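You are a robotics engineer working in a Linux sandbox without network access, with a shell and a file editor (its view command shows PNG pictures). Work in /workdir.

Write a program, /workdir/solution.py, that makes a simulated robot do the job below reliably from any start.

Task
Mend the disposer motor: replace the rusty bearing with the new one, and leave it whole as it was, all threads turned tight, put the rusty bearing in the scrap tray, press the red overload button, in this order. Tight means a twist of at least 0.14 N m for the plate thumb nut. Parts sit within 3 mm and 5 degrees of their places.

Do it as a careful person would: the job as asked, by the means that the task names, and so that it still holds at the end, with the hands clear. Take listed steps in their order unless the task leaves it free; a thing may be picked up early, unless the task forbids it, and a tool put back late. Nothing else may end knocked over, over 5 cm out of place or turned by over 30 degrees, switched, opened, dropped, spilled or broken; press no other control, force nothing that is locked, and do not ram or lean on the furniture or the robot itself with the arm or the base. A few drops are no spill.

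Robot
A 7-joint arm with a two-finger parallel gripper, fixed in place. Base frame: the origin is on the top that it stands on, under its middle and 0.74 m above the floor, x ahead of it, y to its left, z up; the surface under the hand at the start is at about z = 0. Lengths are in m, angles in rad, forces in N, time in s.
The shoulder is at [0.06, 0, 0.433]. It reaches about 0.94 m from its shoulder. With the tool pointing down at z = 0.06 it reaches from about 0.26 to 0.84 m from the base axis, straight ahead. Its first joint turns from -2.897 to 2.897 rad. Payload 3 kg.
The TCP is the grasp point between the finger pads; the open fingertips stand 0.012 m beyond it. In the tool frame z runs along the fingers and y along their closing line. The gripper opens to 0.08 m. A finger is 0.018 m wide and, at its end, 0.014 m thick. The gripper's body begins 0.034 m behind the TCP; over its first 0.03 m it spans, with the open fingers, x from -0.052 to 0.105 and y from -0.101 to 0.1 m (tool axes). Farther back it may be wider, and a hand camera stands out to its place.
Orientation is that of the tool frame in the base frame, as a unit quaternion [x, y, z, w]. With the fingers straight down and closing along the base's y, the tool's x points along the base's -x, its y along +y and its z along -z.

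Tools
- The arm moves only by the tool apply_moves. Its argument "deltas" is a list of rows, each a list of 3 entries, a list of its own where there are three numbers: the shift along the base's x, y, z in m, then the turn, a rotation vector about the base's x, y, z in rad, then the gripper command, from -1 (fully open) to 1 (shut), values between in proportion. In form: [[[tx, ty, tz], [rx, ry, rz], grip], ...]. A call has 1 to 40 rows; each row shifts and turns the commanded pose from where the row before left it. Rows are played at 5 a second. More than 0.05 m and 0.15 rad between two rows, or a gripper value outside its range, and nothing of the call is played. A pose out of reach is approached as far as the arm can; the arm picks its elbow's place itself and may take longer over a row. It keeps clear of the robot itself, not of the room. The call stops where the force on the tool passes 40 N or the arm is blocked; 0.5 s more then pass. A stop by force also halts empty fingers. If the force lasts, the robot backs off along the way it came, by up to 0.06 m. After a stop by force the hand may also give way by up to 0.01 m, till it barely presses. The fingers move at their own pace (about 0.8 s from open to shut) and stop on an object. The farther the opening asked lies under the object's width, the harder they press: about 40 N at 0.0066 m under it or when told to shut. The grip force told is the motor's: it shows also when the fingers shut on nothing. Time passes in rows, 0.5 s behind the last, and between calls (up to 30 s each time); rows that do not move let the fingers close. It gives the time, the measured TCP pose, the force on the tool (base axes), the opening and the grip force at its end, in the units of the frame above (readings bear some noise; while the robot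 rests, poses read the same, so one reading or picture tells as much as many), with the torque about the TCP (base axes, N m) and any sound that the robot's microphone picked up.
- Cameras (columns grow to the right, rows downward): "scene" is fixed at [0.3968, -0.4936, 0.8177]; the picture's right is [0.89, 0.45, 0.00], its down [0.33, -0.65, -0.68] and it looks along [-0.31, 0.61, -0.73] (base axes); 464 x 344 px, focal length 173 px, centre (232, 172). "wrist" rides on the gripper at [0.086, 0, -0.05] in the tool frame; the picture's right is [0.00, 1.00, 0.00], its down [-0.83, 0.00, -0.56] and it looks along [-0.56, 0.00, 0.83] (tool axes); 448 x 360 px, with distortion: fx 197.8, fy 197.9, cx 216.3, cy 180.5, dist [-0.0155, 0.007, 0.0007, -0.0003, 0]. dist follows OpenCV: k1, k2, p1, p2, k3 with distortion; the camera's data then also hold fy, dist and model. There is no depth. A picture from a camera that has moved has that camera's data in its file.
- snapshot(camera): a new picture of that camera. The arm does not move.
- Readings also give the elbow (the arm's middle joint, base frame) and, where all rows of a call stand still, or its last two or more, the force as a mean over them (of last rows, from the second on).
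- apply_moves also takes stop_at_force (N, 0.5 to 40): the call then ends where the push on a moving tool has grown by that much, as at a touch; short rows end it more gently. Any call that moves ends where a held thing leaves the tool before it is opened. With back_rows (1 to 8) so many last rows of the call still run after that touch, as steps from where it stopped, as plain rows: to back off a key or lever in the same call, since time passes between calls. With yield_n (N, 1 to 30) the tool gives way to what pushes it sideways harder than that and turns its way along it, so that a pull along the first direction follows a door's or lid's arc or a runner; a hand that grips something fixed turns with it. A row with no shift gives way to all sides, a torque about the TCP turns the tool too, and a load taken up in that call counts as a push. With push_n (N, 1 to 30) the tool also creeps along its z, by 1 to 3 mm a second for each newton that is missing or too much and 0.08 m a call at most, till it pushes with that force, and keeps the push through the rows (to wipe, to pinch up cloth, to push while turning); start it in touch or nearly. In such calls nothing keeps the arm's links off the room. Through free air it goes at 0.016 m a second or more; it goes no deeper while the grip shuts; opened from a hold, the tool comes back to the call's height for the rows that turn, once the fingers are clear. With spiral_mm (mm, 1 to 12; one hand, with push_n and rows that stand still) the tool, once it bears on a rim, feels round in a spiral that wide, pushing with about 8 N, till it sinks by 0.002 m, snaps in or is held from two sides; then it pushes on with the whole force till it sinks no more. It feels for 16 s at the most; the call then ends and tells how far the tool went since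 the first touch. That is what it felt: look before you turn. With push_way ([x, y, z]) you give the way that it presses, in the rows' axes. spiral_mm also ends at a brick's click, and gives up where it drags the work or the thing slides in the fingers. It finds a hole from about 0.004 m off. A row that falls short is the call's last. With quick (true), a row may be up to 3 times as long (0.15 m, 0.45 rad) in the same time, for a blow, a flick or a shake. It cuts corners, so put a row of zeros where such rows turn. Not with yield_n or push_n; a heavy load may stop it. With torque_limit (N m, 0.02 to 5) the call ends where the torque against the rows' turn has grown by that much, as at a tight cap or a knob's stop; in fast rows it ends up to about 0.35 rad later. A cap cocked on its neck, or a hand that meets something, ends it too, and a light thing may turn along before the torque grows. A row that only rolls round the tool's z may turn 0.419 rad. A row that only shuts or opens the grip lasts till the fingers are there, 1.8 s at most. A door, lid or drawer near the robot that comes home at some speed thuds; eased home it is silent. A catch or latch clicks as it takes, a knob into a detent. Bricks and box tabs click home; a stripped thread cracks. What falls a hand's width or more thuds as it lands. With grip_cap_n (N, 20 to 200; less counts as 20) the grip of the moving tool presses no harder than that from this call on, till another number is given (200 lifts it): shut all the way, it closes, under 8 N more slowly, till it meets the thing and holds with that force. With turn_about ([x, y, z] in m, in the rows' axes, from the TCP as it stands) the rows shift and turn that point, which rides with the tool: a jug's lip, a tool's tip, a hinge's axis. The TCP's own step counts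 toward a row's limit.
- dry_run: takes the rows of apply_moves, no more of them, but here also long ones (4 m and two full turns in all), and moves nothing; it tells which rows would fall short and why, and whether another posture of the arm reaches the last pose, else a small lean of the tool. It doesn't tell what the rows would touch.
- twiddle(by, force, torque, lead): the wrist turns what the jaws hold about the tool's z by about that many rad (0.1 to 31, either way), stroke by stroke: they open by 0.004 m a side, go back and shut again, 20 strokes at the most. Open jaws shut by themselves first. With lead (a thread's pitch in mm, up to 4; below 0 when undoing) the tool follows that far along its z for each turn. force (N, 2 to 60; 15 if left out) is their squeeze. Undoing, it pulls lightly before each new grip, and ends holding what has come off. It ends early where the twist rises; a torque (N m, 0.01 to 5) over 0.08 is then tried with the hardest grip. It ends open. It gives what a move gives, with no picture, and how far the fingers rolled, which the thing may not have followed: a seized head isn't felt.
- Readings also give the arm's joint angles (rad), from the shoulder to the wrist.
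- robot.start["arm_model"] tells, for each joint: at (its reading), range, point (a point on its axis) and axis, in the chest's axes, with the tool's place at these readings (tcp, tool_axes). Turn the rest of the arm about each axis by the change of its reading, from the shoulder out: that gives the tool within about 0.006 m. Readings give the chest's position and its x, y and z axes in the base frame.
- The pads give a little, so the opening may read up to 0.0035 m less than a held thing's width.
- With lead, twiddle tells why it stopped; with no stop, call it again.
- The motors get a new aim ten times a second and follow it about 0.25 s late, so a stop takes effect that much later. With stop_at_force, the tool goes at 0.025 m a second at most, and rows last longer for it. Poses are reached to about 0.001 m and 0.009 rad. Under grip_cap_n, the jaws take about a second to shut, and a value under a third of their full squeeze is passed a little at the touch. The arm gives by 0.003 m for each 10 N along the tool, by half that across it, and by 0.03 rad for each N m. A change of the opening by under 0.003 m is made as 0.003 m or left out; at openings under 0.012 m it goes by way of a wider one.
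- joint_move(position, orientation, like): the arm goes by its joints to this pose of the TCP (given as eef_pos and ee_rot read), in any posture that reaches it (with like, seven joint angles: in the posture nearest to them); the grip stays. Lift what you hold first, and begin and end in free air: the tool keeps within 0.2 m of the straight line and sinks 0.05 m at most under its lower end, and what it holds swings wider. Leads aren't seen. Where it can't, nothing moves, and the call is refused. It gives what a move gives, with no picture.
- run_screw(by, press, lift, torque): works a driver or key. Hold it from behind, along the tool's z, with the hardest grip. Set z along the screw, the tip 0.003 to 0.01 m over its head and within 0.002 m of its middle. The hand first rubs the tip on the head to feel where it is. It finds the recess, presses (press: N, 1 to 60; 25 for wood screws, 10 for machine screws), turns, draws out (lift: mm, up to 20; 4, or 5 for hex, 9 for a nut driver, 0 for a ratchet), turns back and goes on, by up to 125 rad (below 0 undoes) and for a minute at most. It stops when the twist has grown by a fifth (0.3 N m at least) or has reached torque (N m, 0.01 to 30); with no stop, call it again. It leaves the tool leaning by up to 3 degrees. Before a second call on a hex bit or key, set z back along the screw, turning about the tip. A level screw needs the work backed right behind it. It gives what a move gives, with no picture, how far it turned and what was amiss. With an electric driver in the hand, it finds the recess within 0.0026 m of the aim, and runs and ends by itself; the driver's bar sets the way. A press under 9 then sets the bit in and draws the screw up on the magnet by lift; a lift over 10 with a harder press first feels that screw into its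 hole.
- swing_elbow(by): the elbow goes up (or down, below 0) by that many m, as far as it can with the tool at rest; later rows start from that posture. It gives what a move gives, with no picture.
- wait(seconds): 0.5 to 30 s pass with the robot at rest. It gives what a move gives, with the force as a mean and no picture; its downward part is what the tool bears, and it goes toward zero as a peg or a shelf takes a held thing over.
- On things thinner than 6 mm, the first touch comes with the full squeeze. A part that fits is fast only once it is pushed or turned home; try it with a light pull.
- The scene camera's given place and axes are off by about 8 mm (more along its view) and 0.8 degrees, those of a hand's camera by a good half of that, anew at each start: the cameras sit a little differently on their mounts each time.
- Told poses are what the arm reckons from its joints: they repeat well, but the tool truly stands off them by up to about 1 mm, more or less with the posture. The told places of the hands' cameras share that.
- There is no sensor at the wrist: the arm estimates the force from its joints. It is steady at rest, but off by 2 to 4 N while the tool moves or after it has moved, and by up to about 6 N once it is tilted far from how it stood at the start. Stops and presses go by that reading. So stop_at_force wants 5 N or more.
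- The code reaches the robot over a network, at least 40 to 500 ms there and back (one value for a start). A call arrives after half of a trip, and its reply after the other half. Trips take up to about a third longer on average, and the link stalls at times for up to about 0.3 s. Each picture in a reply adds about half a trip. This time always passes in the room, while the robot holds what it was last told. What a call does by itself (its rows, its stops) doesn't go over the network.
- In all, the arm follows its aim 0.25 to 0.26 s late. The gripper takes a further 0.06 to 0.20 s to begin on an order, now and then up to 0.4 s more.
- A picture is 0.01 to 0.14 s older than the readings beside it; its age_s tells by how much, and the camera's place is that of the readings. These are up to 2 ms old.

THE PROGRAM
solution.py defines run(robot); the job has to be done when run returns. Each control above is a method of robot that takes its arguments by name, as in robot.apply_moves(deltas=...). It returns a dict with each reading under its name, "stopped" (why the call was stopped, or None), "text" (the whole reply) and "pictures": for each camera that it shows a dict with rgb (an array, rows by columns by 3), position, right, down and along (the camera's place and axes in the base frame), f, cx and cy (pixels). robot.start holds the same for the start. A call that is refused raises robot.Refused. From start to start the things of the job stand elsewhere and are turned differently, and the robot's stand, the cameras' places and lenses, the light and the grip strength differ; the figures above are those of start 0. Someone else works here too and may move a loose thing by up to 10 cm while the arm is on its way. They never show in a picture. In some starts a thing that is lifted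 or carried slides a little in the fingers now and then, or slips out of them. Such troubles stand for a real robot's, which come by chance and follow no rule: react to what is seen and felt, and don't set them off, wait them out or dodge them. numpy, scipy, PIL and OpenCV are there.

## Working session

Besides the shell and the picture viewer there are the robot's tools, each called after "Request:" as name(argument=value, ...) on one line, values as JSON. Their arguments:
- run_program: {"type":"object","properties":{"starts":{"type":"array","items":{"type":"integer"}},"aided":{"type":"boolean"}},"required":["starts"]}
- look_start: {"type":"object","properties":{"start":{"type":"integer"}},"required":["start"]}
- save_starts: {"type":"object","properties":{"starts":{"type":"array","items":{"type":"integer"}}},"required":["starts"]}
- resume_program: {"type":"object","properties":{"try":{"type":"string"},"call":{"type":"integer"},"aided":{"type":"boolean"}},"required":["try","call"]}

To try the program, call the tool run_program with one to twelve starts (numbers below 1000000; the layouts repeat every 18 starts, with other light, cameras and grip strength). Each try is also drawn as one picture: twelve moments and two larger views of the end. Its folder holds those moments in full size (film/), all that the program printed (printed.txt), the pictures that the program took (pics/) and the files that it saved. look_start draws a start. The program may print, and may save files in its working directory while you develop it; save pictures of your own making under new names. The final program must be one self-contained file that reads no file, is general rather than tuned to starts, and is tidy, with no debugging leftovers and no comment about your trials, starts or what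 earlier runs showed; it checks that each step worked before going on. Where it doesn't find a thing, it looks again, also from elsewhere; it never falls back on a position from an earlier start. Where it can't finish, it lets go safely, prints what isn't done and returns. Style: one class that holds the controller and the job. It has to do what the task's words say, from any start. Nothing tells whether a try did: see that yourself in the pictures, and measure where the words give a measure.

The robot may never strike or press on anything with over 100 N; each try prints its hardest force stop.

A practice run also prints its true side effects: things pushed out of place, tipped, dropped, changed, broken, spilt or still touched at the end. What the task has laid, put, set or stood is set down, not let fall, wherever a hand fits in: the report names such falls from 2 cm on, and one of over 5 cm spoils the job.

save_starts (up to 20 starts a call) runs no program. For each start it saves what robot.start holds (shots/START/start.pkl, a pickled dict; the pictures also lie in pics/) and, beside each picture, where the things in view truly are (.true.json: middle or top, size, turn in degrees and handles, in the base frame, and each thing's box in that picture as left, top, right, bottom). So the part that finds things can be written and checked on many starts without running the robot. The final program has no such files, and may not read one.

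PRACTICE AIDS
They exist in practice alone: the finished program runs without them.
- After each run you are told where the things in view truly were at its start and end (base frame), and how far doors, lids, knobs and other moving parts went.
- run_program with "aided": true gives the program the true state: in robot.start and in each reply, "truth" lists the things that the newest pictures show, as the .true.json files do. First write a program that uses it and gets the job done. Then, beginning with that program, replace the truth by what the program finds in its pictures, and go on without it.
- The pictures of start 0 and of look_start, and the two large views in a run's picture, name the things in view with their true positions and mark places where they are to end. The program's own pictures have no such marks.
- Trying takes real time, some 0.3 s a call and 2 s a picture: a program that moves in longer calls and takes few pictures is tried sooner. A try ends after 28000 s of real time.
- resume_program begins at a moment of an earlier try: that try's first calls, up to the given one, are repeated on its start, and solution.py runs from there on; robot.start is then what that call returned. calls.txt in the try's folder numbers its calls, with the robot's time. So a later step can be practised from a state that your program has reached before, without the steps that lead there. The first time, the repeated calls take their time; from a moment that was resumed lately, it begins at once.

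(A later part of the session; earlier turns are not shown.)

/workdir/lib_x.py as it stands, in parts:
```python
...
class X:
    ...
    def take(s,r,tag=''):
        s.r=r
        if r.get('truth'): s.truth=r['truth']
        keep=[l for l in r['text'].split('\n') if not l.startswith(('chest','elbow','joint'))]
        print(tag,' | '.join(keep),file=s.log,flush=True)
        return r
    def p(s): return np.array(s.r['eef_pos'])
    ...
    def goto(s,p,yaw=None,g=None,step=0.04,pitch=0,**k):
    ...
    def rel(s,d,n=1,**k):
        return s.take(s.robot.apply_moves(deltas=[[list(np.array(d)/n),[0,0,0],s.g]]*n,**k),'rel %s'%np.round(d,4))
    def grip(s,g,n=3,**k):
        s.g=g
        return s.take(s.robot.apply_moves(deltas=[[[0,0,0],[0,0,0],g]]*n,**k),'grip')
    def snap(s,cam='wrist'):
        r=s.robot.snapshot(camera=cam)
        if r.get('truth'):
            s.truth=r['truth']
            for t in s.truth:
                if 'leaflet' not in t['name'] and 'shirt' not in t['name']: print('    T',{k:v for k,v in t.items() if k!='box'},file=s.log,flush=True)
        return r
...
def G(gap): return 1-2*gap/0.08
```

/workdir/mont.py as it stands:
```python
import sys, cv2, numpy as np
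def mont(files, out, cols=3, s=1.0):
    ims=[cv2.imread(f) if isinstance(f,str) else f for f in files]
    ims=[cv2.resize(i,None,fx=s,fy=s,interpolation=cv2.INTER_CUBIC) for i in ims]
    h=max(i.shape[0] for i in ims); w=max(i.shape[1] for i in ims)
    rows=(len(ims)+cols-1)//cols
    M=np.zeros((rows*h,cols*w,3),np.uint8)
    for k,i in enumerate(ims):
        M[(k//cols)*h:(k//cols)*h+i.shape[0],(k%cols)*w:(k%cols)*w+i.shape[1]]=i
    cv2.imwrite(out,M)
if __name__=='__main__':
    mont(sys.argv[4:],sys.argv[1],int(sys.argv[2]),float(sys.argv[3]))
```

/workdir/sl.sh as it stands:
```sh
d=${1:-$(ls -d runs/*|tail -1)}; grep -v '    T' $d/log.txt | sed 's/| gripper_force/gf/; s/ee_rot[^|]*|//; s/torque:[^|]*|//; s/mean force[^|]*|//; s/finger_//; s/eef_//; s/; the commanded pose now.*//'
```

View /workdir/v/a.png

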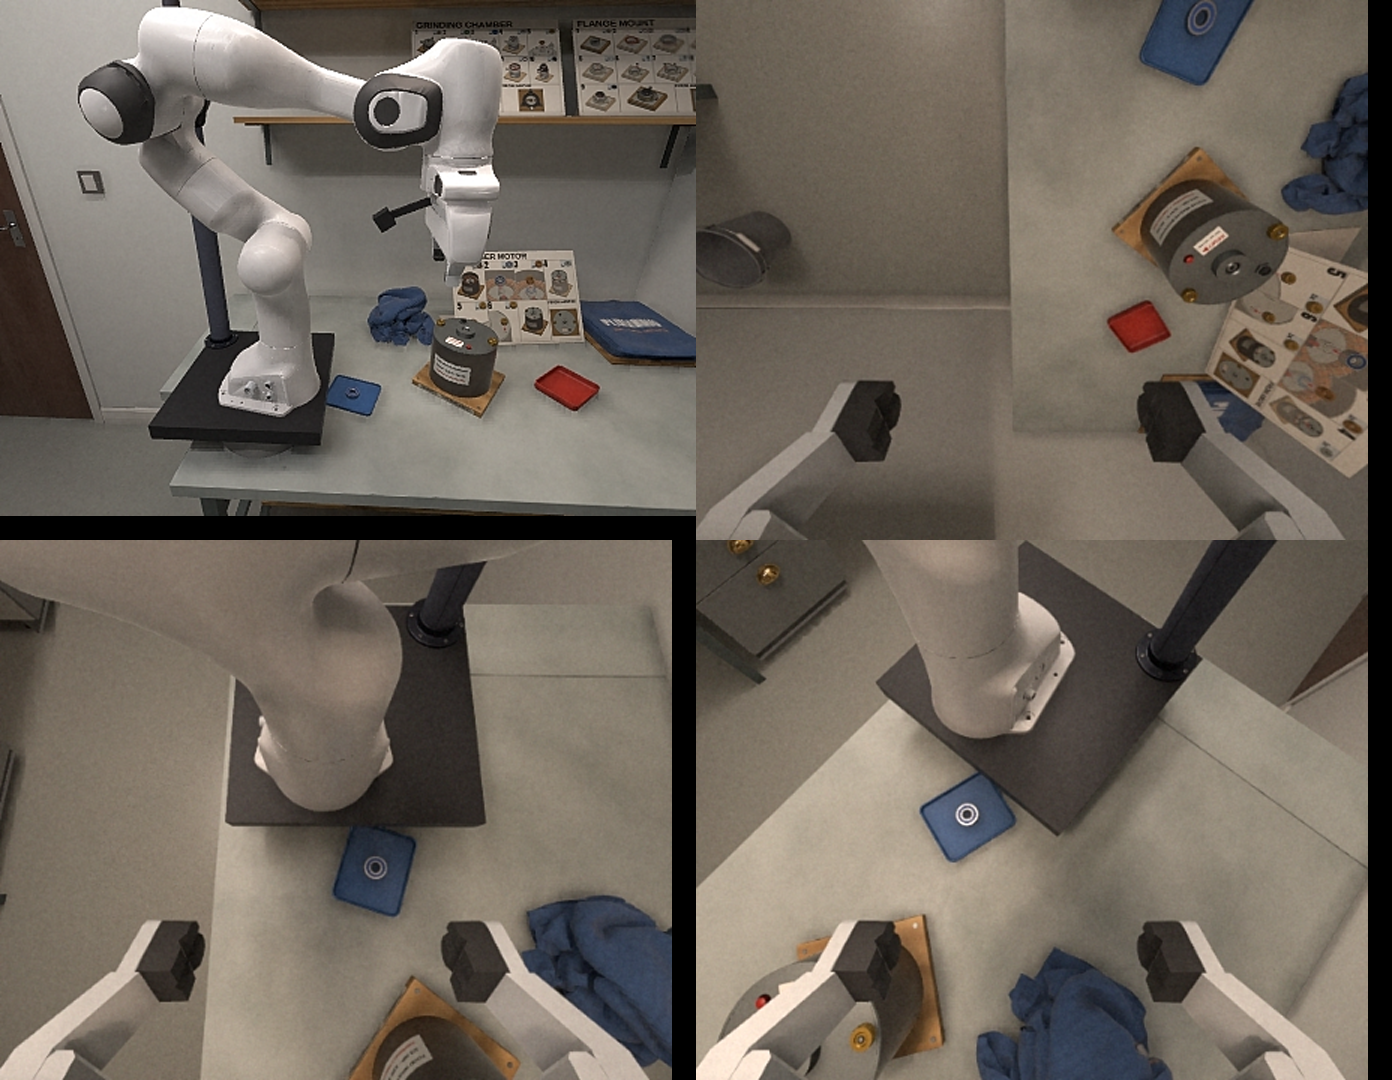

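View /workdir/runs/007_start12/film.png

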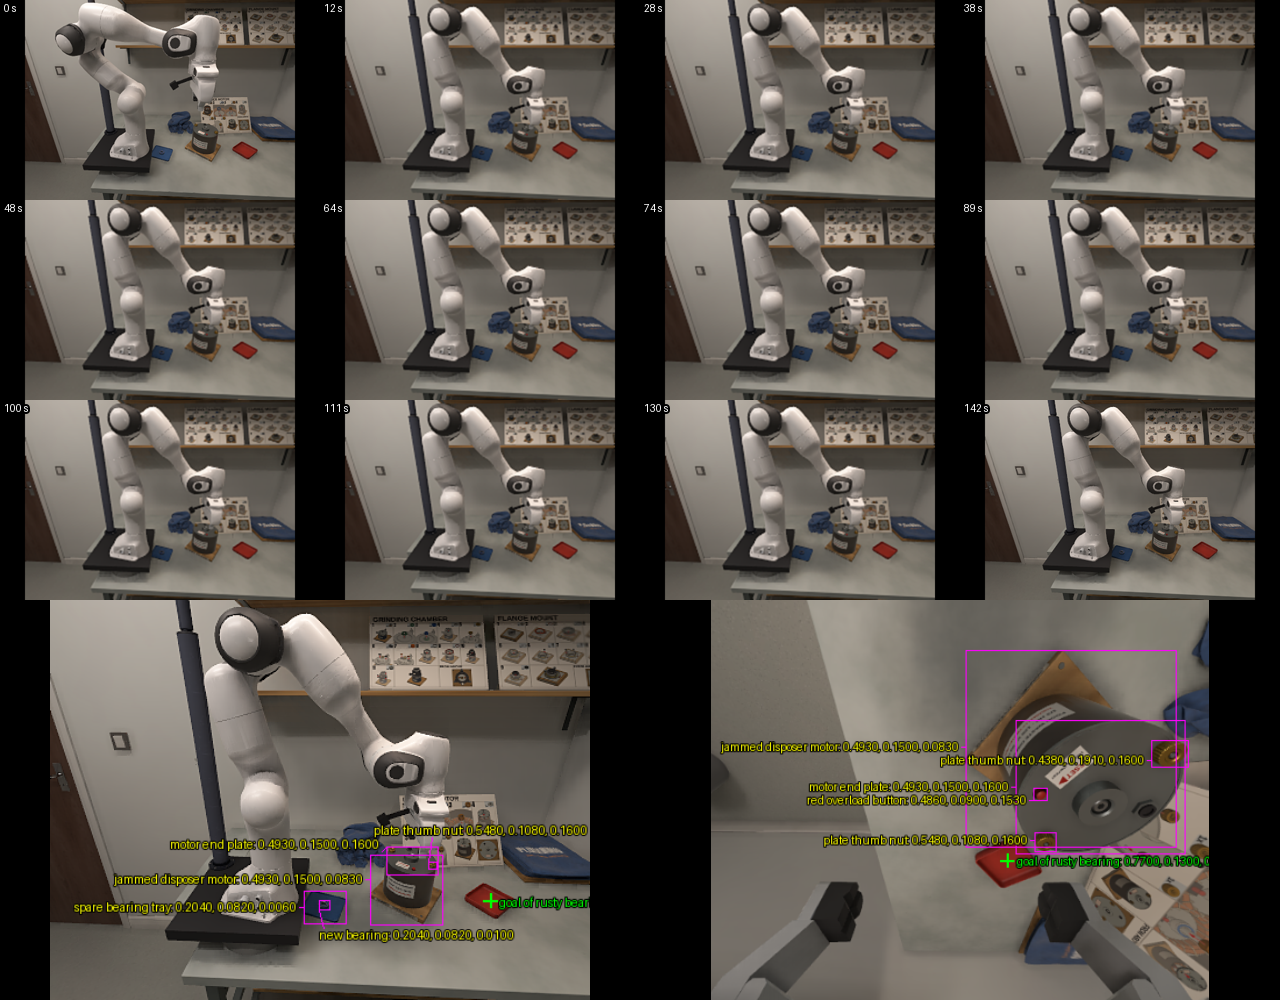

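```bash
cd /workdir; cat > geo.py <<'E'
import json, numpy as np, cv2, pickle
def cam(path):
    c=json.load(open(path.replace('.png','.json'))); c['rgb']=cv2.imread(path)[:,:,::-1].copy()
    for k in ('position','right','down','along'): c[k]=np.array(c[k],float)
    return c
def proj(c,P):
    d=np.asarray(P,float)-c['position']; z=d@c['along']; x=d@c['right']/z; y=d@c['down']/z
    if 'dist' in c:
        k1,k2,p1,p2,k3=c['dist']; r2=x*x+y*y; f=1+k1*r2+k2*r2*r2
        x,y=x*f+2*p1*x*y+p2*(r2+2*x*x), y*f+p1*(r2+2*y*y)+2*p2*x*y
    return np.stack([c['f']*x+c['cx'],c.get('fy',c['f'])*y+c['cy']],-1)
def back(c,uv,z):
    x=(uv[0]-c['cx'])/c['f']; y=(uv[1]-c['cy'])/c['f']; d=c['along']+x*c['right']+y*c['down']
    return c['position']+d*(z-c['position'][2])/d[2]
E
python3 - <<'E'
from geo import *
import glob
from mont import mont
fs=sorted(glob.glob('runs/007_start12/pics/*wrist.png')); print(fs)
c=cam(fs[1])
for uv in [(226,822-540),(486,822-540),(465,604-540),(433,625-540)]: print(back(c,np.array(uv)/1.5,0.1).round(3))
c=cam(fs[2])
for uv in [(877-696,682-540),(1058-696,830-540),(1200-696,657-540),(1167-696,655-540)]: print(back(c,np.array(uv)/1.5,0.1).round(3))
ims=[]
for s in [12,0,15,17,10,13]:
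    d=pickle.load(open(f'shots/{s}/start.pkl','rb')); c=d['pictures']['scene']; p=np.array(d['eef_pos'])
    S=5; u0=proj(c,p+[0,0,0.1]).astype(int)-[55,45]; u0=np.maximum(u0,0)
    im=cv2.resize(c['rgb'][u0[1]:u0[1]+100,u0[0]:u0[0]+100,::-1],None,fx=S,fy=S,interpolation=cv2.INTER_CUBIC)
    for x in (-.15,-.1,-.05,0,.05):
        for z in (0,.05,.1,.15,.2):
            q=(proj(c,p+[x,0,z])-u0)*S; cv2.circle(im,tuple(q.astype(int)),2,(0,0,255),-1)
    q=(proj(c,p+[-.086,0,.05])-u0)*S; cv2.circle(im,tuple(q.astype(int)),4,(0,255,0),-1)
    ims.append(im)
mont(ims,'v/a.png',3)
E
```

```text
['runs/007_start12/pics/000_wrist.png', 'runs/007_start12/pics/003_wrist.png', 'runs/007_start12/pics/006_wrist.png']
[ 0.148 -0.13   0.1  ]
[0.147 0.218 0.1  ]
[-0.202  0.223  0.1  ]
[-0.163  0.17   0.1  ]
[ 0.145 -0.13   0.1  ]
[0.146 0.212 0.1  ]
[-0.198  0.213  0.1  ]
[-0.169  0.173  0.1  ]
```

View /workdir/v/a.png

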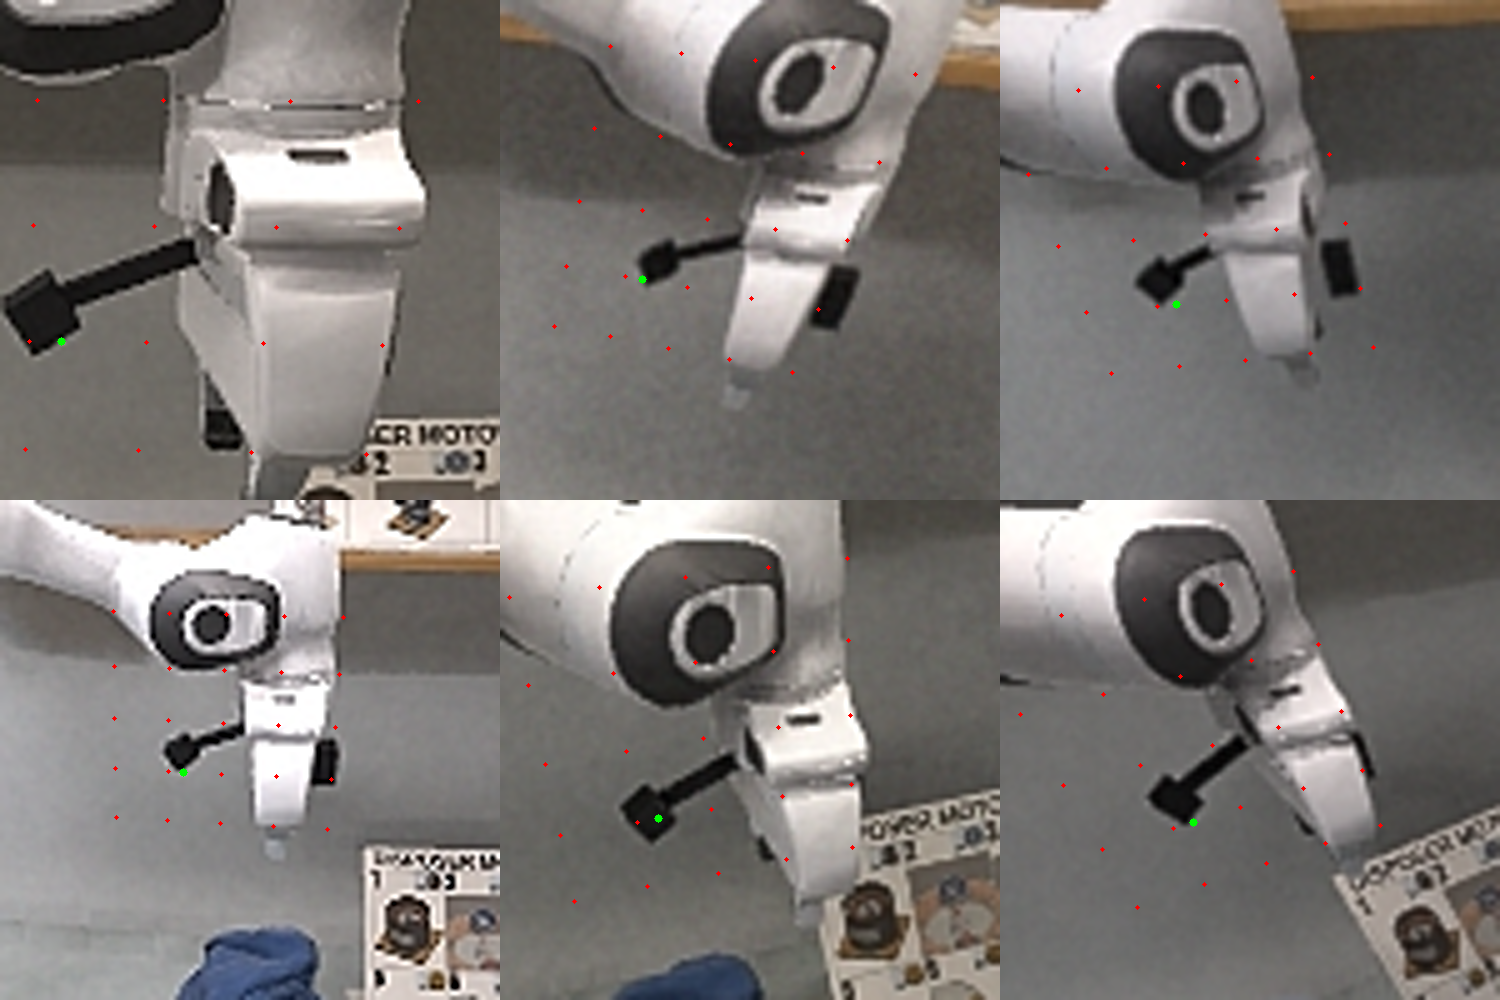

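```bash
cd /workdir; cat >> lib_x.py <<'E'
def fine(x,p,tol=0.0002,n=4):
    for i in range(n):
        e=np.array(p)-x.p()
        if np.linalg.norm(e)<tol: break
        x.rel(e,1)
E
cat > x1.py <<'E'
def run(robot):
    x=X(robot)
    m=np.array([0.48,0.222]); 
    def trial(zs,ze,offs):
        for o in offs:
            print('--- offset',o,file=x.log)
            x.goto([*(m+o),zs],step=0.02); fine(x,[*(m+o),zs],0.0003,2)
            x.rel([0,0,ze-zs],8,stop_at_force=10)
            x.rel([0,0,zs-x.p()[2]],3)
    x.goto([*m,0.22],0.4,G(0.045))
    x.goto([*m,0.1505],step=0.02,stop_at_force=10)
    x.grip(1,5)
    x.rel([0,0,0.035],4); x.snap()
    trial(0.1855,0.165,np.array([[0,0],[.0007,0],[.0014,0],[.002,0],[-.0014,0],[0,.0014],[0,-.002]]))
    park=np.array([0.43,-0.09])
    x.goto([*m,0.21]); x.goto([0.43,0,0.21],0); x.goto([*park,0.03],0)
    x.goto([*park,0.005],step=0.005,stop_at_force=6)
    x.grip(G(0.045)); x.goto([*park,0.05])
    x.goto([*park,0.22])
    x.goto([*m,0.22],0.4,G(0.052))
    x.goto([*m,0.1395],step=0.02,stop_at_force=10)
    x.grip(1,5); x.snap()
    x.rel([0,0,0.046],5); x.snap()
    trial(0.1855,0.165,np.array([[0,0],[.0007,0],[.0014,0],[.002,0],[-.0014,0],[0,.0014],[0,-.002]]))
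    o=np.array([0.002,0.002])
    x.goto([*(m+o),0.1855]); x.rel([0,0,-.02],8,stop_at_force=6)
    x.take(robot.apply_moves(deltas=[[[0,0,0],[0,0,0],1]]*3,push_n=10,spiral_mm=5),'spiral'); x.snap()
    x.goto([*x.p()[:2],0.13],step=0.004,stop_at_force=10); x.snap()
    x.rel([0,0,0.055],8); x.snap()
E
cat lib_x.py x1.py > solution.py
```

```text
(no output)
```

Request:
resume_program(try="005_start3", call=54, aided=true)

```text
start 3: the program ran to its end; ended at 536 s after 90 calls; force stops 0; side effects: jam worn is still touched; picture: runs/008_start3/film.png
truly, at the start (base frame, m): jammed disposer motor middle [0.48, 0.222, 0.083], turned -4.0 degrees; new bearing middle [0.219, 0.144, 0.01], turned 2.0 degrees; motor end plate middle [0.48, 0.222, 0.16], turned -4.0 degrees; plate thumb nut middle [0.411, 0.226, 0.16], turned -4.0 degrees; plate thumb nut middle [0.549, 0.217, 0.16], turned -4.0 degrees; jam scrap top [0.713, 0.228, 0.004], turned -20.0 degrees; red overload button middle [0.507, 0.168, 0.153], slid to -0.0 (shut 0.0, open 0.004)
truly, at the end (base frame, m): jammed disposer motor middle [0.48, 0.222, 0.083], turned -4.0 degrees; new bearing middle [0.219, 0.144, 0.01], turned 2.0 degrees; bronze collar middle [0.429, -0.09, 0.006], turned -23.0 degrees; motor end plate middle [0.52, 0.0, 0.01], turned 0.0 degrees; rusty bearing middle [0.48, 0.222, 0.187], turned -3.0 degrees; jam scrap top [0.713, 0.228, 0.004], turned -20.0 degrees; red overload button middle [0.506, 0.168, 0.153], slid to -0.0 (shut 0.0, open 0.004); scrap tray middle [0.713, 0.228, 0.011], turned -20.0 degrees; blue work t-shirt middle [0.352, 0.477, 0.04], its own corners (two of the hem, then the upper outer ends) [[0.342, 0.36, 0.002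], [0.333, 0.488, 0.002], [0.456, 0.376, 0.002], [0.281, 0.404, 0.001]], the middle of its top edge [0.376, 0.611, 0.005], 13% lying open; spare bearing tray middle [0.219, 0.144, 0.006], turned 2.0 degrees; disposer motor leaflet middle [0.735, 0.458, 0.133], turned -6.0 degrees
truly, parts that move: red overload button slides from 0 (shut) to 4 (open) mm: -0 at the start, -0 to -0 on the way, -0 at the end
```

```bash
cd /workdir; d=$(ls -d runs/*|tail -1); echo $d; sh sl.sh | sed 's/clock[^|]*|//; s/gap.*gf: [0-9.]*//; s/: the force on the tool changed.*//' | grep -B1 -E '^---|rel \[ 0. +0. +-0.02|spiral|0.13' | grep -v '^--$' | grep -v 'rel \[0\. *0\. *0\.0[0-9]*\]'; grep '    T' $d/log.txt | grep rusty | cut -c1-150; python3 mont.py v/a.png 3 1.2 $(ls $d/pics/*_wrist.png | tail -n 6); tail -1 $d/calls.txt
```

```text
runs/008_start3
--- offset [0. 0.]
rel [ 0.      0.0004 -0.0009]  pos: [0.4799, 0.2215, 0.1852] |  force: [-0.3, -0.8, 0.5] |  
rel [ 0.      0.     -0.0205]  pos: [0.4802, 0.2224, 0.1647] |  force: [-0.1, -1.5, -0.4] |  
--- offset [0.0007 0.    ]
goto [0.4807 0.222  0.1855]  pos: [0.4809, 0.222, 0.1855] |  force: [-0.6, -0.9, -1.0] |  
rel [ 0.      0.     -0.0205]  pos: [0.4809, 0.2223, 0.1772] |  force: [-0.1, -1.0, -0.1] |   | stopped in row 5
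--- offset [0.0014 0.    ]
rel [0.0001 0.0006 0.0001]  pos: [0.4819, 0.2225, 0.1853] |  force: [0.4, -1.9, -1.0] |  
rel [ 0.      0.     -0.0205]  pos: [0.4815, 0.2226, 0.1768] |  force: [0.3, -0.5, -1.0] |   | stopped in row 6
--- offset [0.002 0.   ]
rel [-0.0002 -0.0003 -0.0001]  pos: [0.482, 0.2211, 0.1858] |  force: [1.1, -2.5, -0.1] |  
rel [ 0.      0.     -0.0205]  pos: [0.4823, 0.2221, 0.1774] |  force: [-0.3, -1.5, -1.0] |   | stopped in row 6
--- offset [-0.0014  0.    ]
goto [0.4786 0.222  0.1855]  pos: [0.4786, 0.2219, 0.1857] |  force: [0.0, -0.9, -1.6] |  
rel [ 0.      0.     -0.0205]  pos: [0.479, 0.2224, 0.1802] |  force: [0.5, -1.8, -0.6] |   | stopped in row 5
--- offset [0.     0.0014]
rel [ 0.0005 -0.0003 -0.0002]  pos: [0.4806, 0.2235, 0.1856] |  force: [1.6, -1.6, -0.3] |  
rel [ 0.      0.     -0.0205]  pos: [0.4805, 0.2222, 0.1692] |  force: [-0.6, -4.5, 0.0] |   | stopped in row 8
--- offset [ 0.    -0.002]
rel [-0.0006  0.0007  0.0004]  pos: [0.4795, 0.22, 0.186] |  force: [0.2, -1.0, -1.7] |  
rel [ 0.      0.     -0.0205]  pos: [0.4797, 0.2204, 0.1799] |  force: [-0.8, -1.6, 0.1] |   | stopped in row 5
goto [0.48  0.222 0.22 ]  pos: [0.4791, 0.2216, 0.2208] |  force: [0.7, -2.5, -0.8] |  
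goto [0.48   0.222  0.1395]  pos: [0.4811, 0.221, 0.1387] |  force: [-1.0, -0.4, -0.4] |  
grip  pos: [0.4806, 0.2219, 0.1389] |  force: [-2.4, 0.1, -0.5] |   
--- offset [0. 0.]
rel [ 0.0007  0.     -0.0005]  pos: [0.4808, 0.2226, 0.1858] |  force: [-0.6, -0.4, -0.9] |  
rel [ 0.      0.     -0.0205]  pos: [0.4804, 0.2226, 0.1644] |  force: [-0.1, 2.4, 0.7] |  
--- offset [0.0007 0.    ]
rel [ 0.0001 -0.0003  0.0011]  pos: [0.4808, 0.2223, 0.186] |  force: [0.1, -0.2, -0.2] |  
rel [ 0.      0.     -0.0205]  pos: [0.4807, 0.222, 0.1651] |  force: [-1.5, -2.2, -0.9] |  
--- offset [0.0014 0.    ]
rel [-0.0003  0.0005  0.0001]  pos: [0.4809, 0.2225, 0.1853] |  force: [0.2, -0.7, -1.4] |  
rel [ 0.      0.     -0.0205]  pos: [0.4807, 0.2222, 0.1765] |  force: [-1.3, -0.8, -0.2] |   | stopped in row 6
--- offset [0.002 0.   ]
rel [-0.0001 -0.0003 -0.0003]  pos: [0.4818, 0.2212, 0.1855] |  force: [0.5, 0.9, -2.0] |  
rel [ 0.      0.     -0.0205]  pos: [0.4819, 0.2214, 0.1781] |  force: [-0.2, -0.1, 1.2] |   | stopped in row 5
--- offset [-0.0014  0.    ]
rel [ 0.0004 -0.0001  0.0002]  pos: [0.4782, 0.2221, 0.1853] |  force: [-0.2, -1.1, -0.4] |  
rel [ 0.      0.     -0.0205]  pos: [0.4801, 0.222, 0.166] |  force: [1.9, -1.2, -0.2] |  
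--- offset [0.     0.0014]
rel [ 0.0008  0.0003 -0.0001]  pos: [0.4804, 0.2238, 0.1851] |  force: [-1.6, -0.6, -1.3] |  
rel [ 0.      0.     -0.0205]  pos: [0.4808, 0.2224, 0.1647] |  force: [-1.9, -3.3, 0.4] |  
--- offset [ 0.    -0.002]
goto [0.48   0.22   0.1855]  pos: [0.48, 0.2201, 0.1855] |  force: [0.7, -1.4, -2.4] |  
rel [ 0.      0.     -0.0205]  pos: [0.4805, 0.2213, 0.1773] |  force: [0.7, 0.6, -0.9] |   | stopped in row 6
goto [0.482  0.224  0.1855]  pos: [0.4817, 0.2246, 0.1857] |  force: [0.8, -0.9, -1.9] |  
rel [ 0.    0.   -0.02]  pos: [0.4823, 0.2244, 0.1785] |  force: [-1.1, -0.9, -0.4] |   | stopped in row 5
spiral  pos: [0.4803, 0.2224, 0.1386] |  force: [1.1, -0.6, 0.9] |    | the tool went since the first touch: [-0.0018, -0.0021, -0.0399] | stopped in row 3: it sank and bears again, or is held from two sides; the commanded pose is now the measured one
goto [0.4803 0.2224 0.13  ]  pos: [0.4804, 0.2223, 0.1386] |  force: [1.3, -1.0, 0.3] |   | stopped in row 3
    T {'name': 'rusty bearing', 'centre': [0.48, 0.222, 0.132], 'size': [0.035, 0.035, 0.011], 'yaw': -4.0, 'tilt': 0, 'foot_top_z': [0.126, 0.137]}
    T {'name': 'rusty bearing', 'centre': [0.48, 0.221, 0.132], 'size': [0.035, 0.035, 0.011], 'yaw': -3.0, 'tilt': 0, 'foot_top_z': [0.126, 0.137]}
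    T {'name': 'rusty bearing', 'centre': [0.48, 0.221, 0.177], 'size': [0.035, 0.035, 0.011], 'yaw': -3.0, 'tilt': 0, 'foot_top_z': [0.172, 0.183]}
    T {'name': 'rusty bearing', 'centre': [0.48, 0.222, 0.132], 'size': [0.035, 0.035, 0.011], 'yaw': -3.0, 'tilt': 0, 'foot_top_z': [0.126, 0.137]}
    T {'name': 'rusty bearing', 'centre': [0.48, 0.222, 0.132], 'size': [0.035, 0.035, 0.011], 'yaw': -3.0, 'tilt': 0, 'foot_top_z': [0.126, 0.137]}
    T {'name': 'rusty bearing', 'centre': [0.479, 0.222, 0.187], 'size': [0.035, 0.035, 0.011], 'yaw': -3.0, 'tilt': 0, 'foot_top_z': [0.181, 0.192]}
144 536.3 s snapshot
```

```bash
cd /workdir; cat > x1.py <<'E'
def run(robot):
    x=X(robot)
    m=np.array([0.48,0.222]); my=np.radians(-3.9)
    x.goto([0.52,0,0.25],0,-1); x.goto([0.52,0,0.018],0); x.grip(1,5); x.snap()
    x.goto([0.52,0,0.2]); x.goto([*m,0.2],my); x.snap()
    for o in np.array([[0.001,0],[0,0.0012],[-0.002,0],[0,0]]):
        print('--- offset',o,file=x.log)
        x.goto([*(m+o),0.192],my); x.rel([0,0,-0.027],8,stop_at_force=8)
        if np.any(o): x.rel([0,0,0.192-x.p()[2]],3)
    x.take(robot.apply_moves(deltas=[[[0,0,0],[0,0,0],1]]*3,push_n=8),'push'); x.snap()
    x.grip(-1); x.rel([0,0,0.06],2); x.snap()
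    x.goto([0.38,0,0.23],0,G(0.04)); x.goto([0.38,0,0.0135]); x.grip(1,5); x.snap()
    n=np.array([0.5488,0.2172])
    x.goto([0.38,0,0.2]); x.goto([*n,0.2],1.5); x.snap()
    for o in np.array([[0,0],[.0007,0],[-.0014,0],[0,0.002],[0.003,0]]):
        print('--- offset',o,file=x.log)
        x.goto([*(n+o),0.186]); x.rel([0,0,-0.014],6,stop_at_force=6)
        x.rel([0,0,0.186-x.p()[2]],2)
    o=np.array([0.0015,0.0015])
    x.goto([*(n+o),0.186]); x.rel([0,0,-0.014],6,stop_at_force=6)
    x.take(robot.apply_moves(deltas=[[[0,0,0],[0,0,0],1]]*3,push_n=6,spiral_mm=3),'spiral'); x.snap()
    for i in range(5):
        r=x.take(robot.twiddle(by=31,force=15,lead=1.0,torque=0.2),'twiddle'); x.snap()
        if r['stopped']: break
    x.rel([0,0,0.04],2); x.snap()
E
cat lib_x.py x1.py > solution.py
```

```text
(no output)
```

Request:
resume_program(try="005_start3", call=54, aided=true)

```text
start 3: the program ran to its end; ended at 644 s after 57 calls; force stops 0; side effects: none; picture: runs/009_start3/film.png
truly, at the start (base frame, m): jammed disposer motor middle [0.48, 0.222, 0.083], turned -4.0 degrees; new bearing middle [0.219, 0.144, 0.01], turned 2.0 degrees; motor end plate middle [0.48, 0.222, 0.16], turned -4.0 degrees; plate thumb nut middle [0.411, 0.226, 0.16], turned -4.0 degrees; plate thumb nut middle [0.549, 0.217, 0.16], turned -4.0 degrees; jam scrap top [0.713, 0.228, 0.004], turned -20.0 degrees; red overload button middle [0.507, 0.168, 0.153], slid to -0.0 (shut 0.0, open 0.004)
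truly, at the end (base frame, m): jammed disposer motor middle [0.479, 0.222, 0.083], turned -4.0 degrees; new bearing middle [0.219, 0.144, 0.01], turned 2.0 degrees; motor end plate middle [0.48, 0.222, 0.16], turned -4.0 degrees; plate thumb nut middle [0.548, 0.217, 0.16], turned -150.0 degrees; jam scrap top [0.713, 0.228, 0.004], turned -20.0 degrees; red overload button middle [0.506, 0.168, 0.153], slid to -0.0 (shut 0.0, open 0.004); scrap tray middle [0.713, 0.228, 0.011], turned -20.0 degrees; disposer motor leaflet middle [0.735, 0.458, 0.133], turned -6.0 degrees; blue work t-shirt middle [0.352, 0.477, 0.04], its own corners (two of the hem, then the upper outer ends) [[0.342, 0.36, 0.002], [0.333, 0.488, 0.002], [0.456, 0.376, 0.002], [0.281, 0.404, 0.001]], the middle of its top edge [0.376, 0.611, 0.005], 13% lying open; spare bearing tray middle [0.219, 0.144, 0.006], turned 2.0 degrees
truly, parts that move: red overload button slides from 0 (shut) to 4 (open) mm: -0 at the start, -0 to -0 on the way, -0 at the end
```

```bash
cd /workdir; d=$(ls -d runs/*|tail -1); echo $d; sh sl.sh | sed 's/: the force on the tool changed.*//' | grep -E '^---|rel \[ 0. +0. +-0.0|spiral|twid|push|grip' ; grep '    T' $d/log.txt | grep -E 'plate' | grep -v "0.33[0-9], 0.04" | cut -c15-150; python3 mont.py v/a.png 4 .9 $(ls $d/pics/*_wrist.png | tail -n 12); tail -1 $d/calls.txt
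```

```text
runs/009_start3
grip clock: 416.1 | pos: [0.5201, 0.0001, 0.0174] |  force: [1.0, -0.6, 0.0] |   gap: 0.0437 gf: 36.8
--- offset [0.001 0.   ]
rel [ 0.     0.    -0.027] clock: 424.4 | pos: [0.481, 0.2217, 0.1672] |  force: [0.5, -1.6, -3.0] |  gap: 0.0435 gf: 37.0 | stopped in row 8
--- offset [0.     0.0012]
rel [ 0.     0.    -0.027] clock: 429.1 | pos: [0.4799, 0.2224, 0.1673] |  force: [1.4, -3.0, 0.1] |  gap: 0.0437 gf: 37.4
--- offset [-0.002  0.   ]
rel [ 0.     0.    -0.027] clock: 434.0 | pos: [0.4789, 0.2217, 0.1671] |  force: [1.2, 0.0, -3.2] |  gap: 0.0435 gf: 37.2 | stopped in row 8
--- offset [0. 0.]
rel [ 0.     0.    -0.027] clock: 438.6 | pos: [0.4807, 0.2225, 0.1673] |  force: [-0.2, -0.8, -0.1] |  gap: 0.0437 gf: 36.7
push clock: 439.9 | pos: [0.4807, 0.2226, 0.1672] |  force: [-2.2, -0.8, 3.3] |   gap: 0.0437 gf: 37.4
grip clock: 442.4 | pos: [0.4804, 0.2226, 0.1673] |  force: [-2.1, -1.0, -0.6] |   gap: 0.0796 gf: 0.0
grip clock: 450.6 | pos: [0.3806, -0.0004, 0.0141] |  force: [-0.5, -0.9, 0.3] |   gap: 0.0203 gf: 37.2
--- offset [0. 0.]
rel [ 0.     0.    -0.014] clock: 459.1 | pos: [0.5494, 0.2163, 0.1797] |  force: [-0.9, 0.8, 1.4] |  gap: 0.0203 gf: 36.5 | stopped in row 4
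--- offset [0.0007 0.    ]
rel [ 0.     0.    -0.014] clock: 463.1 | pos: [0.5491, 0.2175, 0.179] |  force: [-1.1, 0.7, 0.0] |  gap: 0.0203 gf: 37.0 | stopped in row 5
--- offset [-0.0014  0.    ]
rel [ 0.     0.    -0.014] clock: 467.3 | pos: [0.5486, 0.2178, 0.1742] |  force: [-1.5, -0.3, -0.2] |  gap: 0.0203 gf: 36.6 | stopped in row 6
--- offset [0.    0.002]
rel [ 0.     0.    -0.014] clock: 471.1 | pos: [0.5494, 0.2192, 0.1797] |  force: [0.2, -1.9, 0.0] |  gap: 0.0203 gf: 37.1 | stopped in row 5
--- offset [0.003 0.   ]
rel [ 0.     0.    -0.014] clock: 474.8 | pos: [0.5514, 0.2172, 0.1799] |  force: [0.2, -2.5, 0.3] |  gap: 0.0203 gf: 37.0 | stopped in row 4
rel [ 0.     0.    -0.014] clock: 478.8 | pos: [0.5503, 0.2196, 0.1799] |  force: [-0.1, -1.3, 0.0] |  gap: 0.0203 gf: 37.0 | stopped in row 4
spiral clock: 483.3 | pos: [0.5486, 0.2178, 0.174] |  force: [0.7, -0.2, -0.6] |   gap: 0.0203 gf: 37.2 | the tool went since the first touch: [-0.0019, -0.0018, -0.006] | stopped in row 3: it sank and bears again, or is held from two sides; the commanded pose is now the measured one
twiddle clock: 546.2 | pos: [0.5488, 0.2176, 0.1701] |  force: [-1.8, -1.1, -0.4] |   gap: 0.0327 gf: 0.0 | fingers rolled: 19.199 | strokes: 7
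twiddle clock: 606.2 | pos: [0.5486, 0.2169, 0.1672] |  force: [0.9, -2.7, -2.0] |   gap: 0.0327 gf: 0.1 | fingers rolled: 15.708 | strokes: 6
twiddle clock: 642.2 | pos: [0.5486, 0.2167, 0.1667] |  force: [-0.3, -1.4, -1.3] |   gap: 0.0325 gf: 0.1 | fingers rolled: 2.775 | strokes: 4 | stopped: the twist at the wrist rose to the torque asked for
 'motor end plate', 'centre': [0.52, 0.0, 0.01], 'size': [0.162, 0.162, 0.019], 'yaw': 0.0, 'tilt': 0, 'foot_top_z': [0.0, 0.019]}
 'motor end plate', 'centre': [0.479, 0.222, 0.192], 'size': [0.162, 0.162, 0.019], 'yaw': -4.0, 'tilt': 0, 'foot_top_z': [0.182, 0.202]
 'plate thumb nut', 'centre': [0.38, 0.0, 0.006], 'size': [0.022, 0.021, 0.012], 'yaw': 144.0, 'tilt': 0, 'foot_top_z': [0.0, 0.012]}
 'motor end plate', 'centre': [0.48, 0.223, 0.16], 'size': [0.162, 0.162, 0.019], 'yaw': -4.0, 'tilt': 0, 'foot_top_z': [0.15, 0.169]}
 'motor end plate', 'centre': [0.48, 0.222, 0.16], 'size': [0.162, 0.162, 0.019], 'yaw': -4.0, 'tilt': 0, 'foot_top_z': [0.15, 0.169]}
 'plate thumb nut', 'centre': [0.38, 0.0, 0.006], 'size': [0.022, 0.021, 0.012], 'yaw': 144.0, 'tilt': 0, 'foot_top_z': [0.0, 0.012]}
 'motor end plate', 'centre': [0.48, 0.222, 0.16], 'size': [0.162, 0.162, 0.019], 'yaw': -4.0, 'tilt': 0, 'foot_top_z': [0.15, 0.169]}
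 'plate thumb nut', 'centre': [0.38, 0.0, 0.006], 'size': [0.022, 0.021, 0.012], 'yaw': 144.0, 'tilt': 0, 'foot_top_z': [0.0, 0.012]}
 'motor end plate', 'centre': [0.48, 0.222, 0.16], 'size': [0.162, 0.162, 0.019], 'yaw': -4.0, 'tilt': 0, 'foot_top_z': [0.15, 0.169]}
 'plate thumb nut', 'centre': [0.548, 0.217, 0.192], 'size': [0.022, 0.021, 0.012], 'yaw': -130.0, 'tilt': 0, 'foot_top_z': [0.186, 0.19
 'motor end plate', 'centre': [0.48, 0.222, 0.16], 'size': [0.162, 0.162, 0.019], 'yaw': -4.0, 'tilt': 0, 'foot_top_z': [0.15, 0.169]}
 'plate thumb nut', 'centre': [0.549, 0.217, 0.166], 'size': [0.022, 0.021, 0.012], 'yaw': -130.0, 'tilt': 0, 'foot_top_z': [0.16, 0.172
 'motor end plate', 'centre': [0.48, 0.222, 0.16], 'size': [0.162, 0.162, 0.019], 'yaw': -4.0, 'tilt': 0, 'foot_top_z': [0.15, 0.169]}
 'plate thumb nut', 'centre': [0.548, 0.217, 0.163], 'size': [0.022, 0.021, 0.012], 'yaw': -150.0, 'tilt': 0, 'foot_top_z': [0.157, 0.16
 'motor end plate', 'centre': [0.48, 0.222, 0.16], 'size': [0.162, 0.162, 0.019], 'yaw': -4.0, 'tilt': 0, 'foot_top_z': [0.15, 0.169]}
 'plate thumb nut', 'centre': [0.548, 0.217, 0.16], 'size': [0.022, 0.021, 0.012], 'yaw': 29.0, 'tilt': 0, 'foot_top_z': [0.154, 0.166]}
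 'motor end plate', 'centre': [0.48, 0.222, 0.16], 'size': [0.162, 0.162, 0.019], 'yaw': -4.0, 'tilt': 0, 'foot_top_z': [0.15, 0.169]}
 'plate thumb nut', 'centre': [0.549, 0.217, 0.16], 'size': [0.022, 0.021, 0.012], 'yaw': -150.0, 'tilt': 0, 'foot_top_z': [0.154, 0.166
 'motor end plate', 'centre': [0.48, 0.222, 0.16], 'size': [0.162, 0.162, 0.019], 'yaw': -4.0, 'tilt': 0, 'foot_top_z': [0.15, 0.169]}
 'plate thumb nut', 'centre': [0.548, 0.217, 0.16], 'size': [0.022, 0.021, 0.012], 'yaw': -150.0, 'tilt': 0, 'foot_top_z': [0.154, 0.166
111 643.7 s snapshot
```

View /workdir/v/a.png

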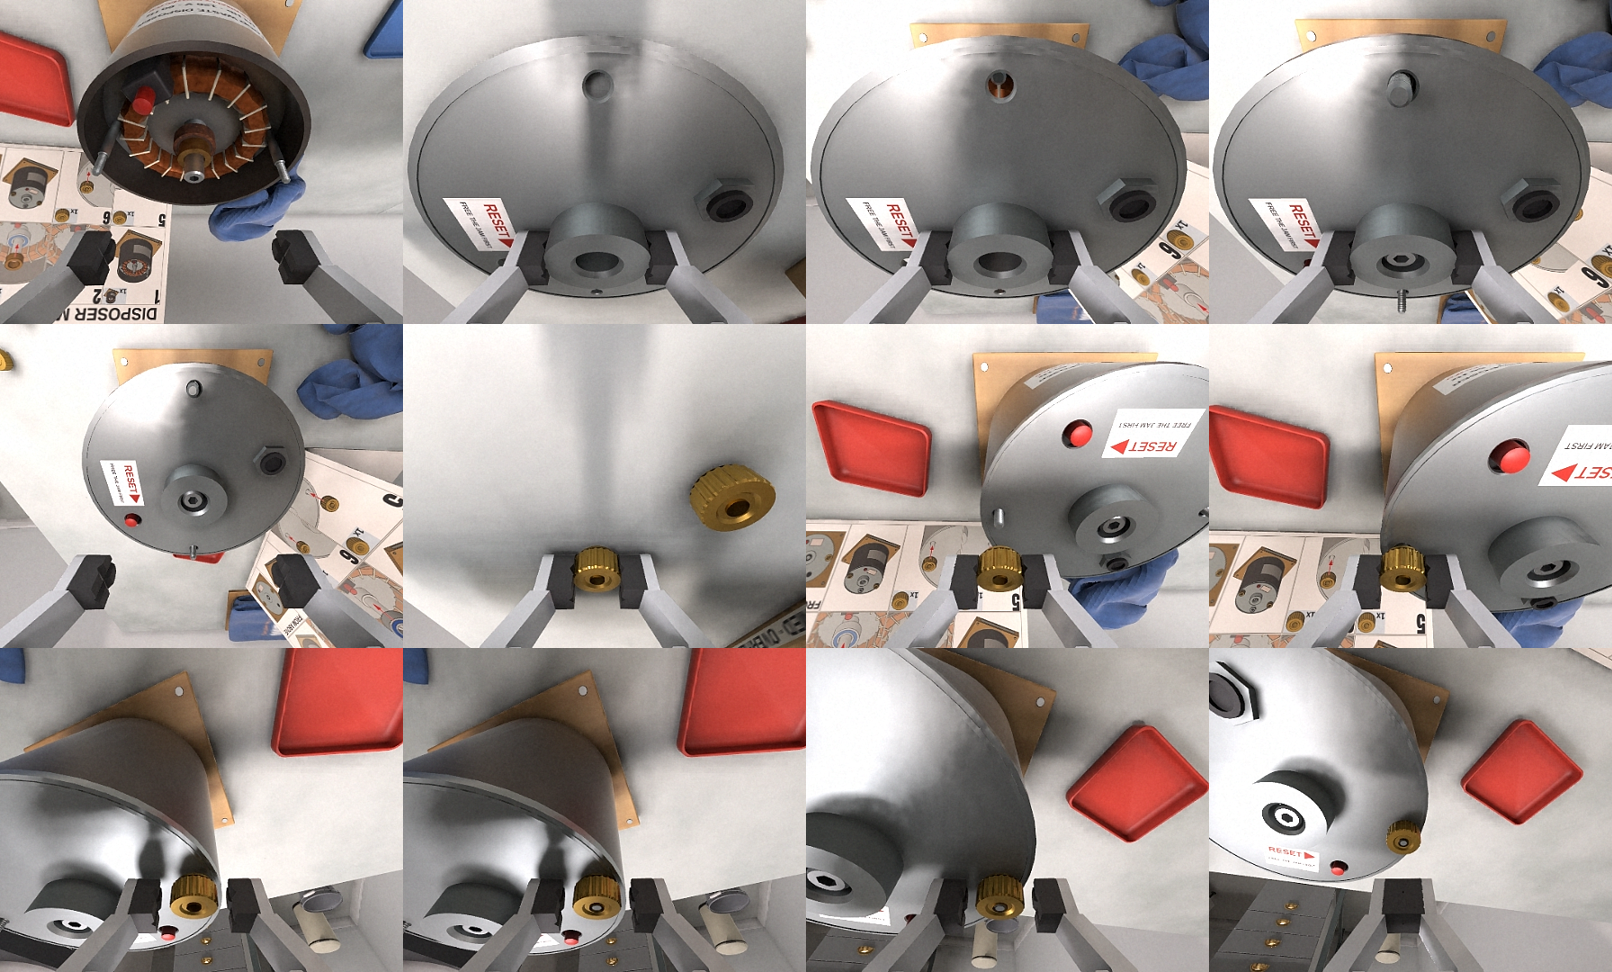

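```bash
cd /workdir; python3 - <<'E'
import glob,cv2
from mont import mont
f=sorted(glob.glob('runs/008_start3/pics/*wrist.png'))[-6:]; g=sorted(glob.glob('runs/009_start3/pics/*wrist.png'))[-12:]
ims=[cv2.imread(a)[180:340,136:296] for a in [f[0],f[1],f[2],g[5],g[6],g[-1]]]
mont(ims,'v/b.png',3,3.2)
E
```

```text
(no output)
```

View /workdir/v/b.png

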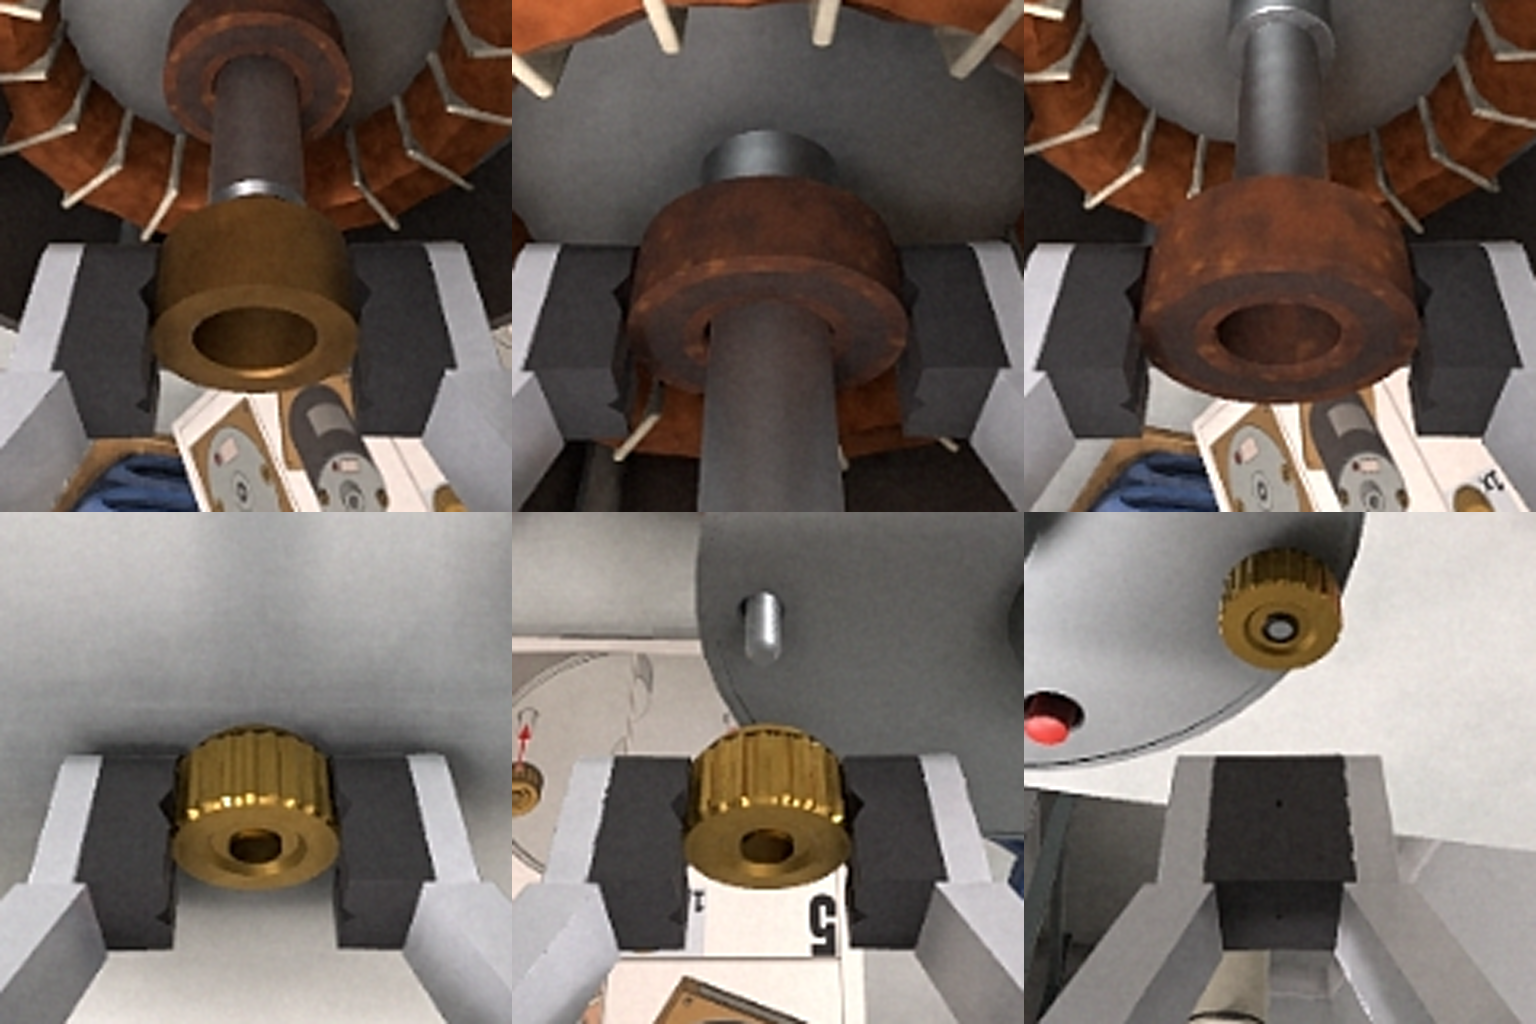

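```bash
cd /workdir; python3 - <<'E'
import json
T={}
for s in range(18):
    t=json.load(open(f'shots/{s}/pics/000_wrist.true.json'))['things']
    T[s]={x['name']:x.get('centre',x.get('top'))+[x.get('yaw')] for x in t}
json.dump(T,open('truth18.json','w'))
E
cat > x1.py <<'E'
def run(robot):
    x=X(robot)
    T={t['name']:t for t in robot.start['truth']}
    m=np.array(T['jammed disposer motor']['centre'][:2]); az=np.arctan2(m[1],m[0]-.06)
    u=np.array([np.cos(az),np.sin(az)]); v=np.array([-u[1],u[0]])
    shots=[]
    def keep(tag):
        r=robot.snapshot(camera='wrist'); shots.append((tag,dict(x.r,pictures=None),r))
    x.goto([*x.p()[:2],0.40])
    x.goto([*m,0.37],az)
    x.goto([*(m+0.02*u),0.37],az,pitch=0.55); keep('top')
    x.goto([*(m+0.02*u-0.16*v),0.37],az,pitch=0.55); keep('top2')
    for dy,z in [(-1.4,0.25),(0,0.22),(1.5,0.26),(3.0,0.22)]:
        x.goto([*m,z],az+dy); keep('cal')
    x.goto([*m,0.30],az+3.0); keep('back')
    pickle.dump((robot.start,shots),open('shots.pkl','wb'))
E
cat lib_x.py x1.py > solution.py
```

```text
(no output)
```

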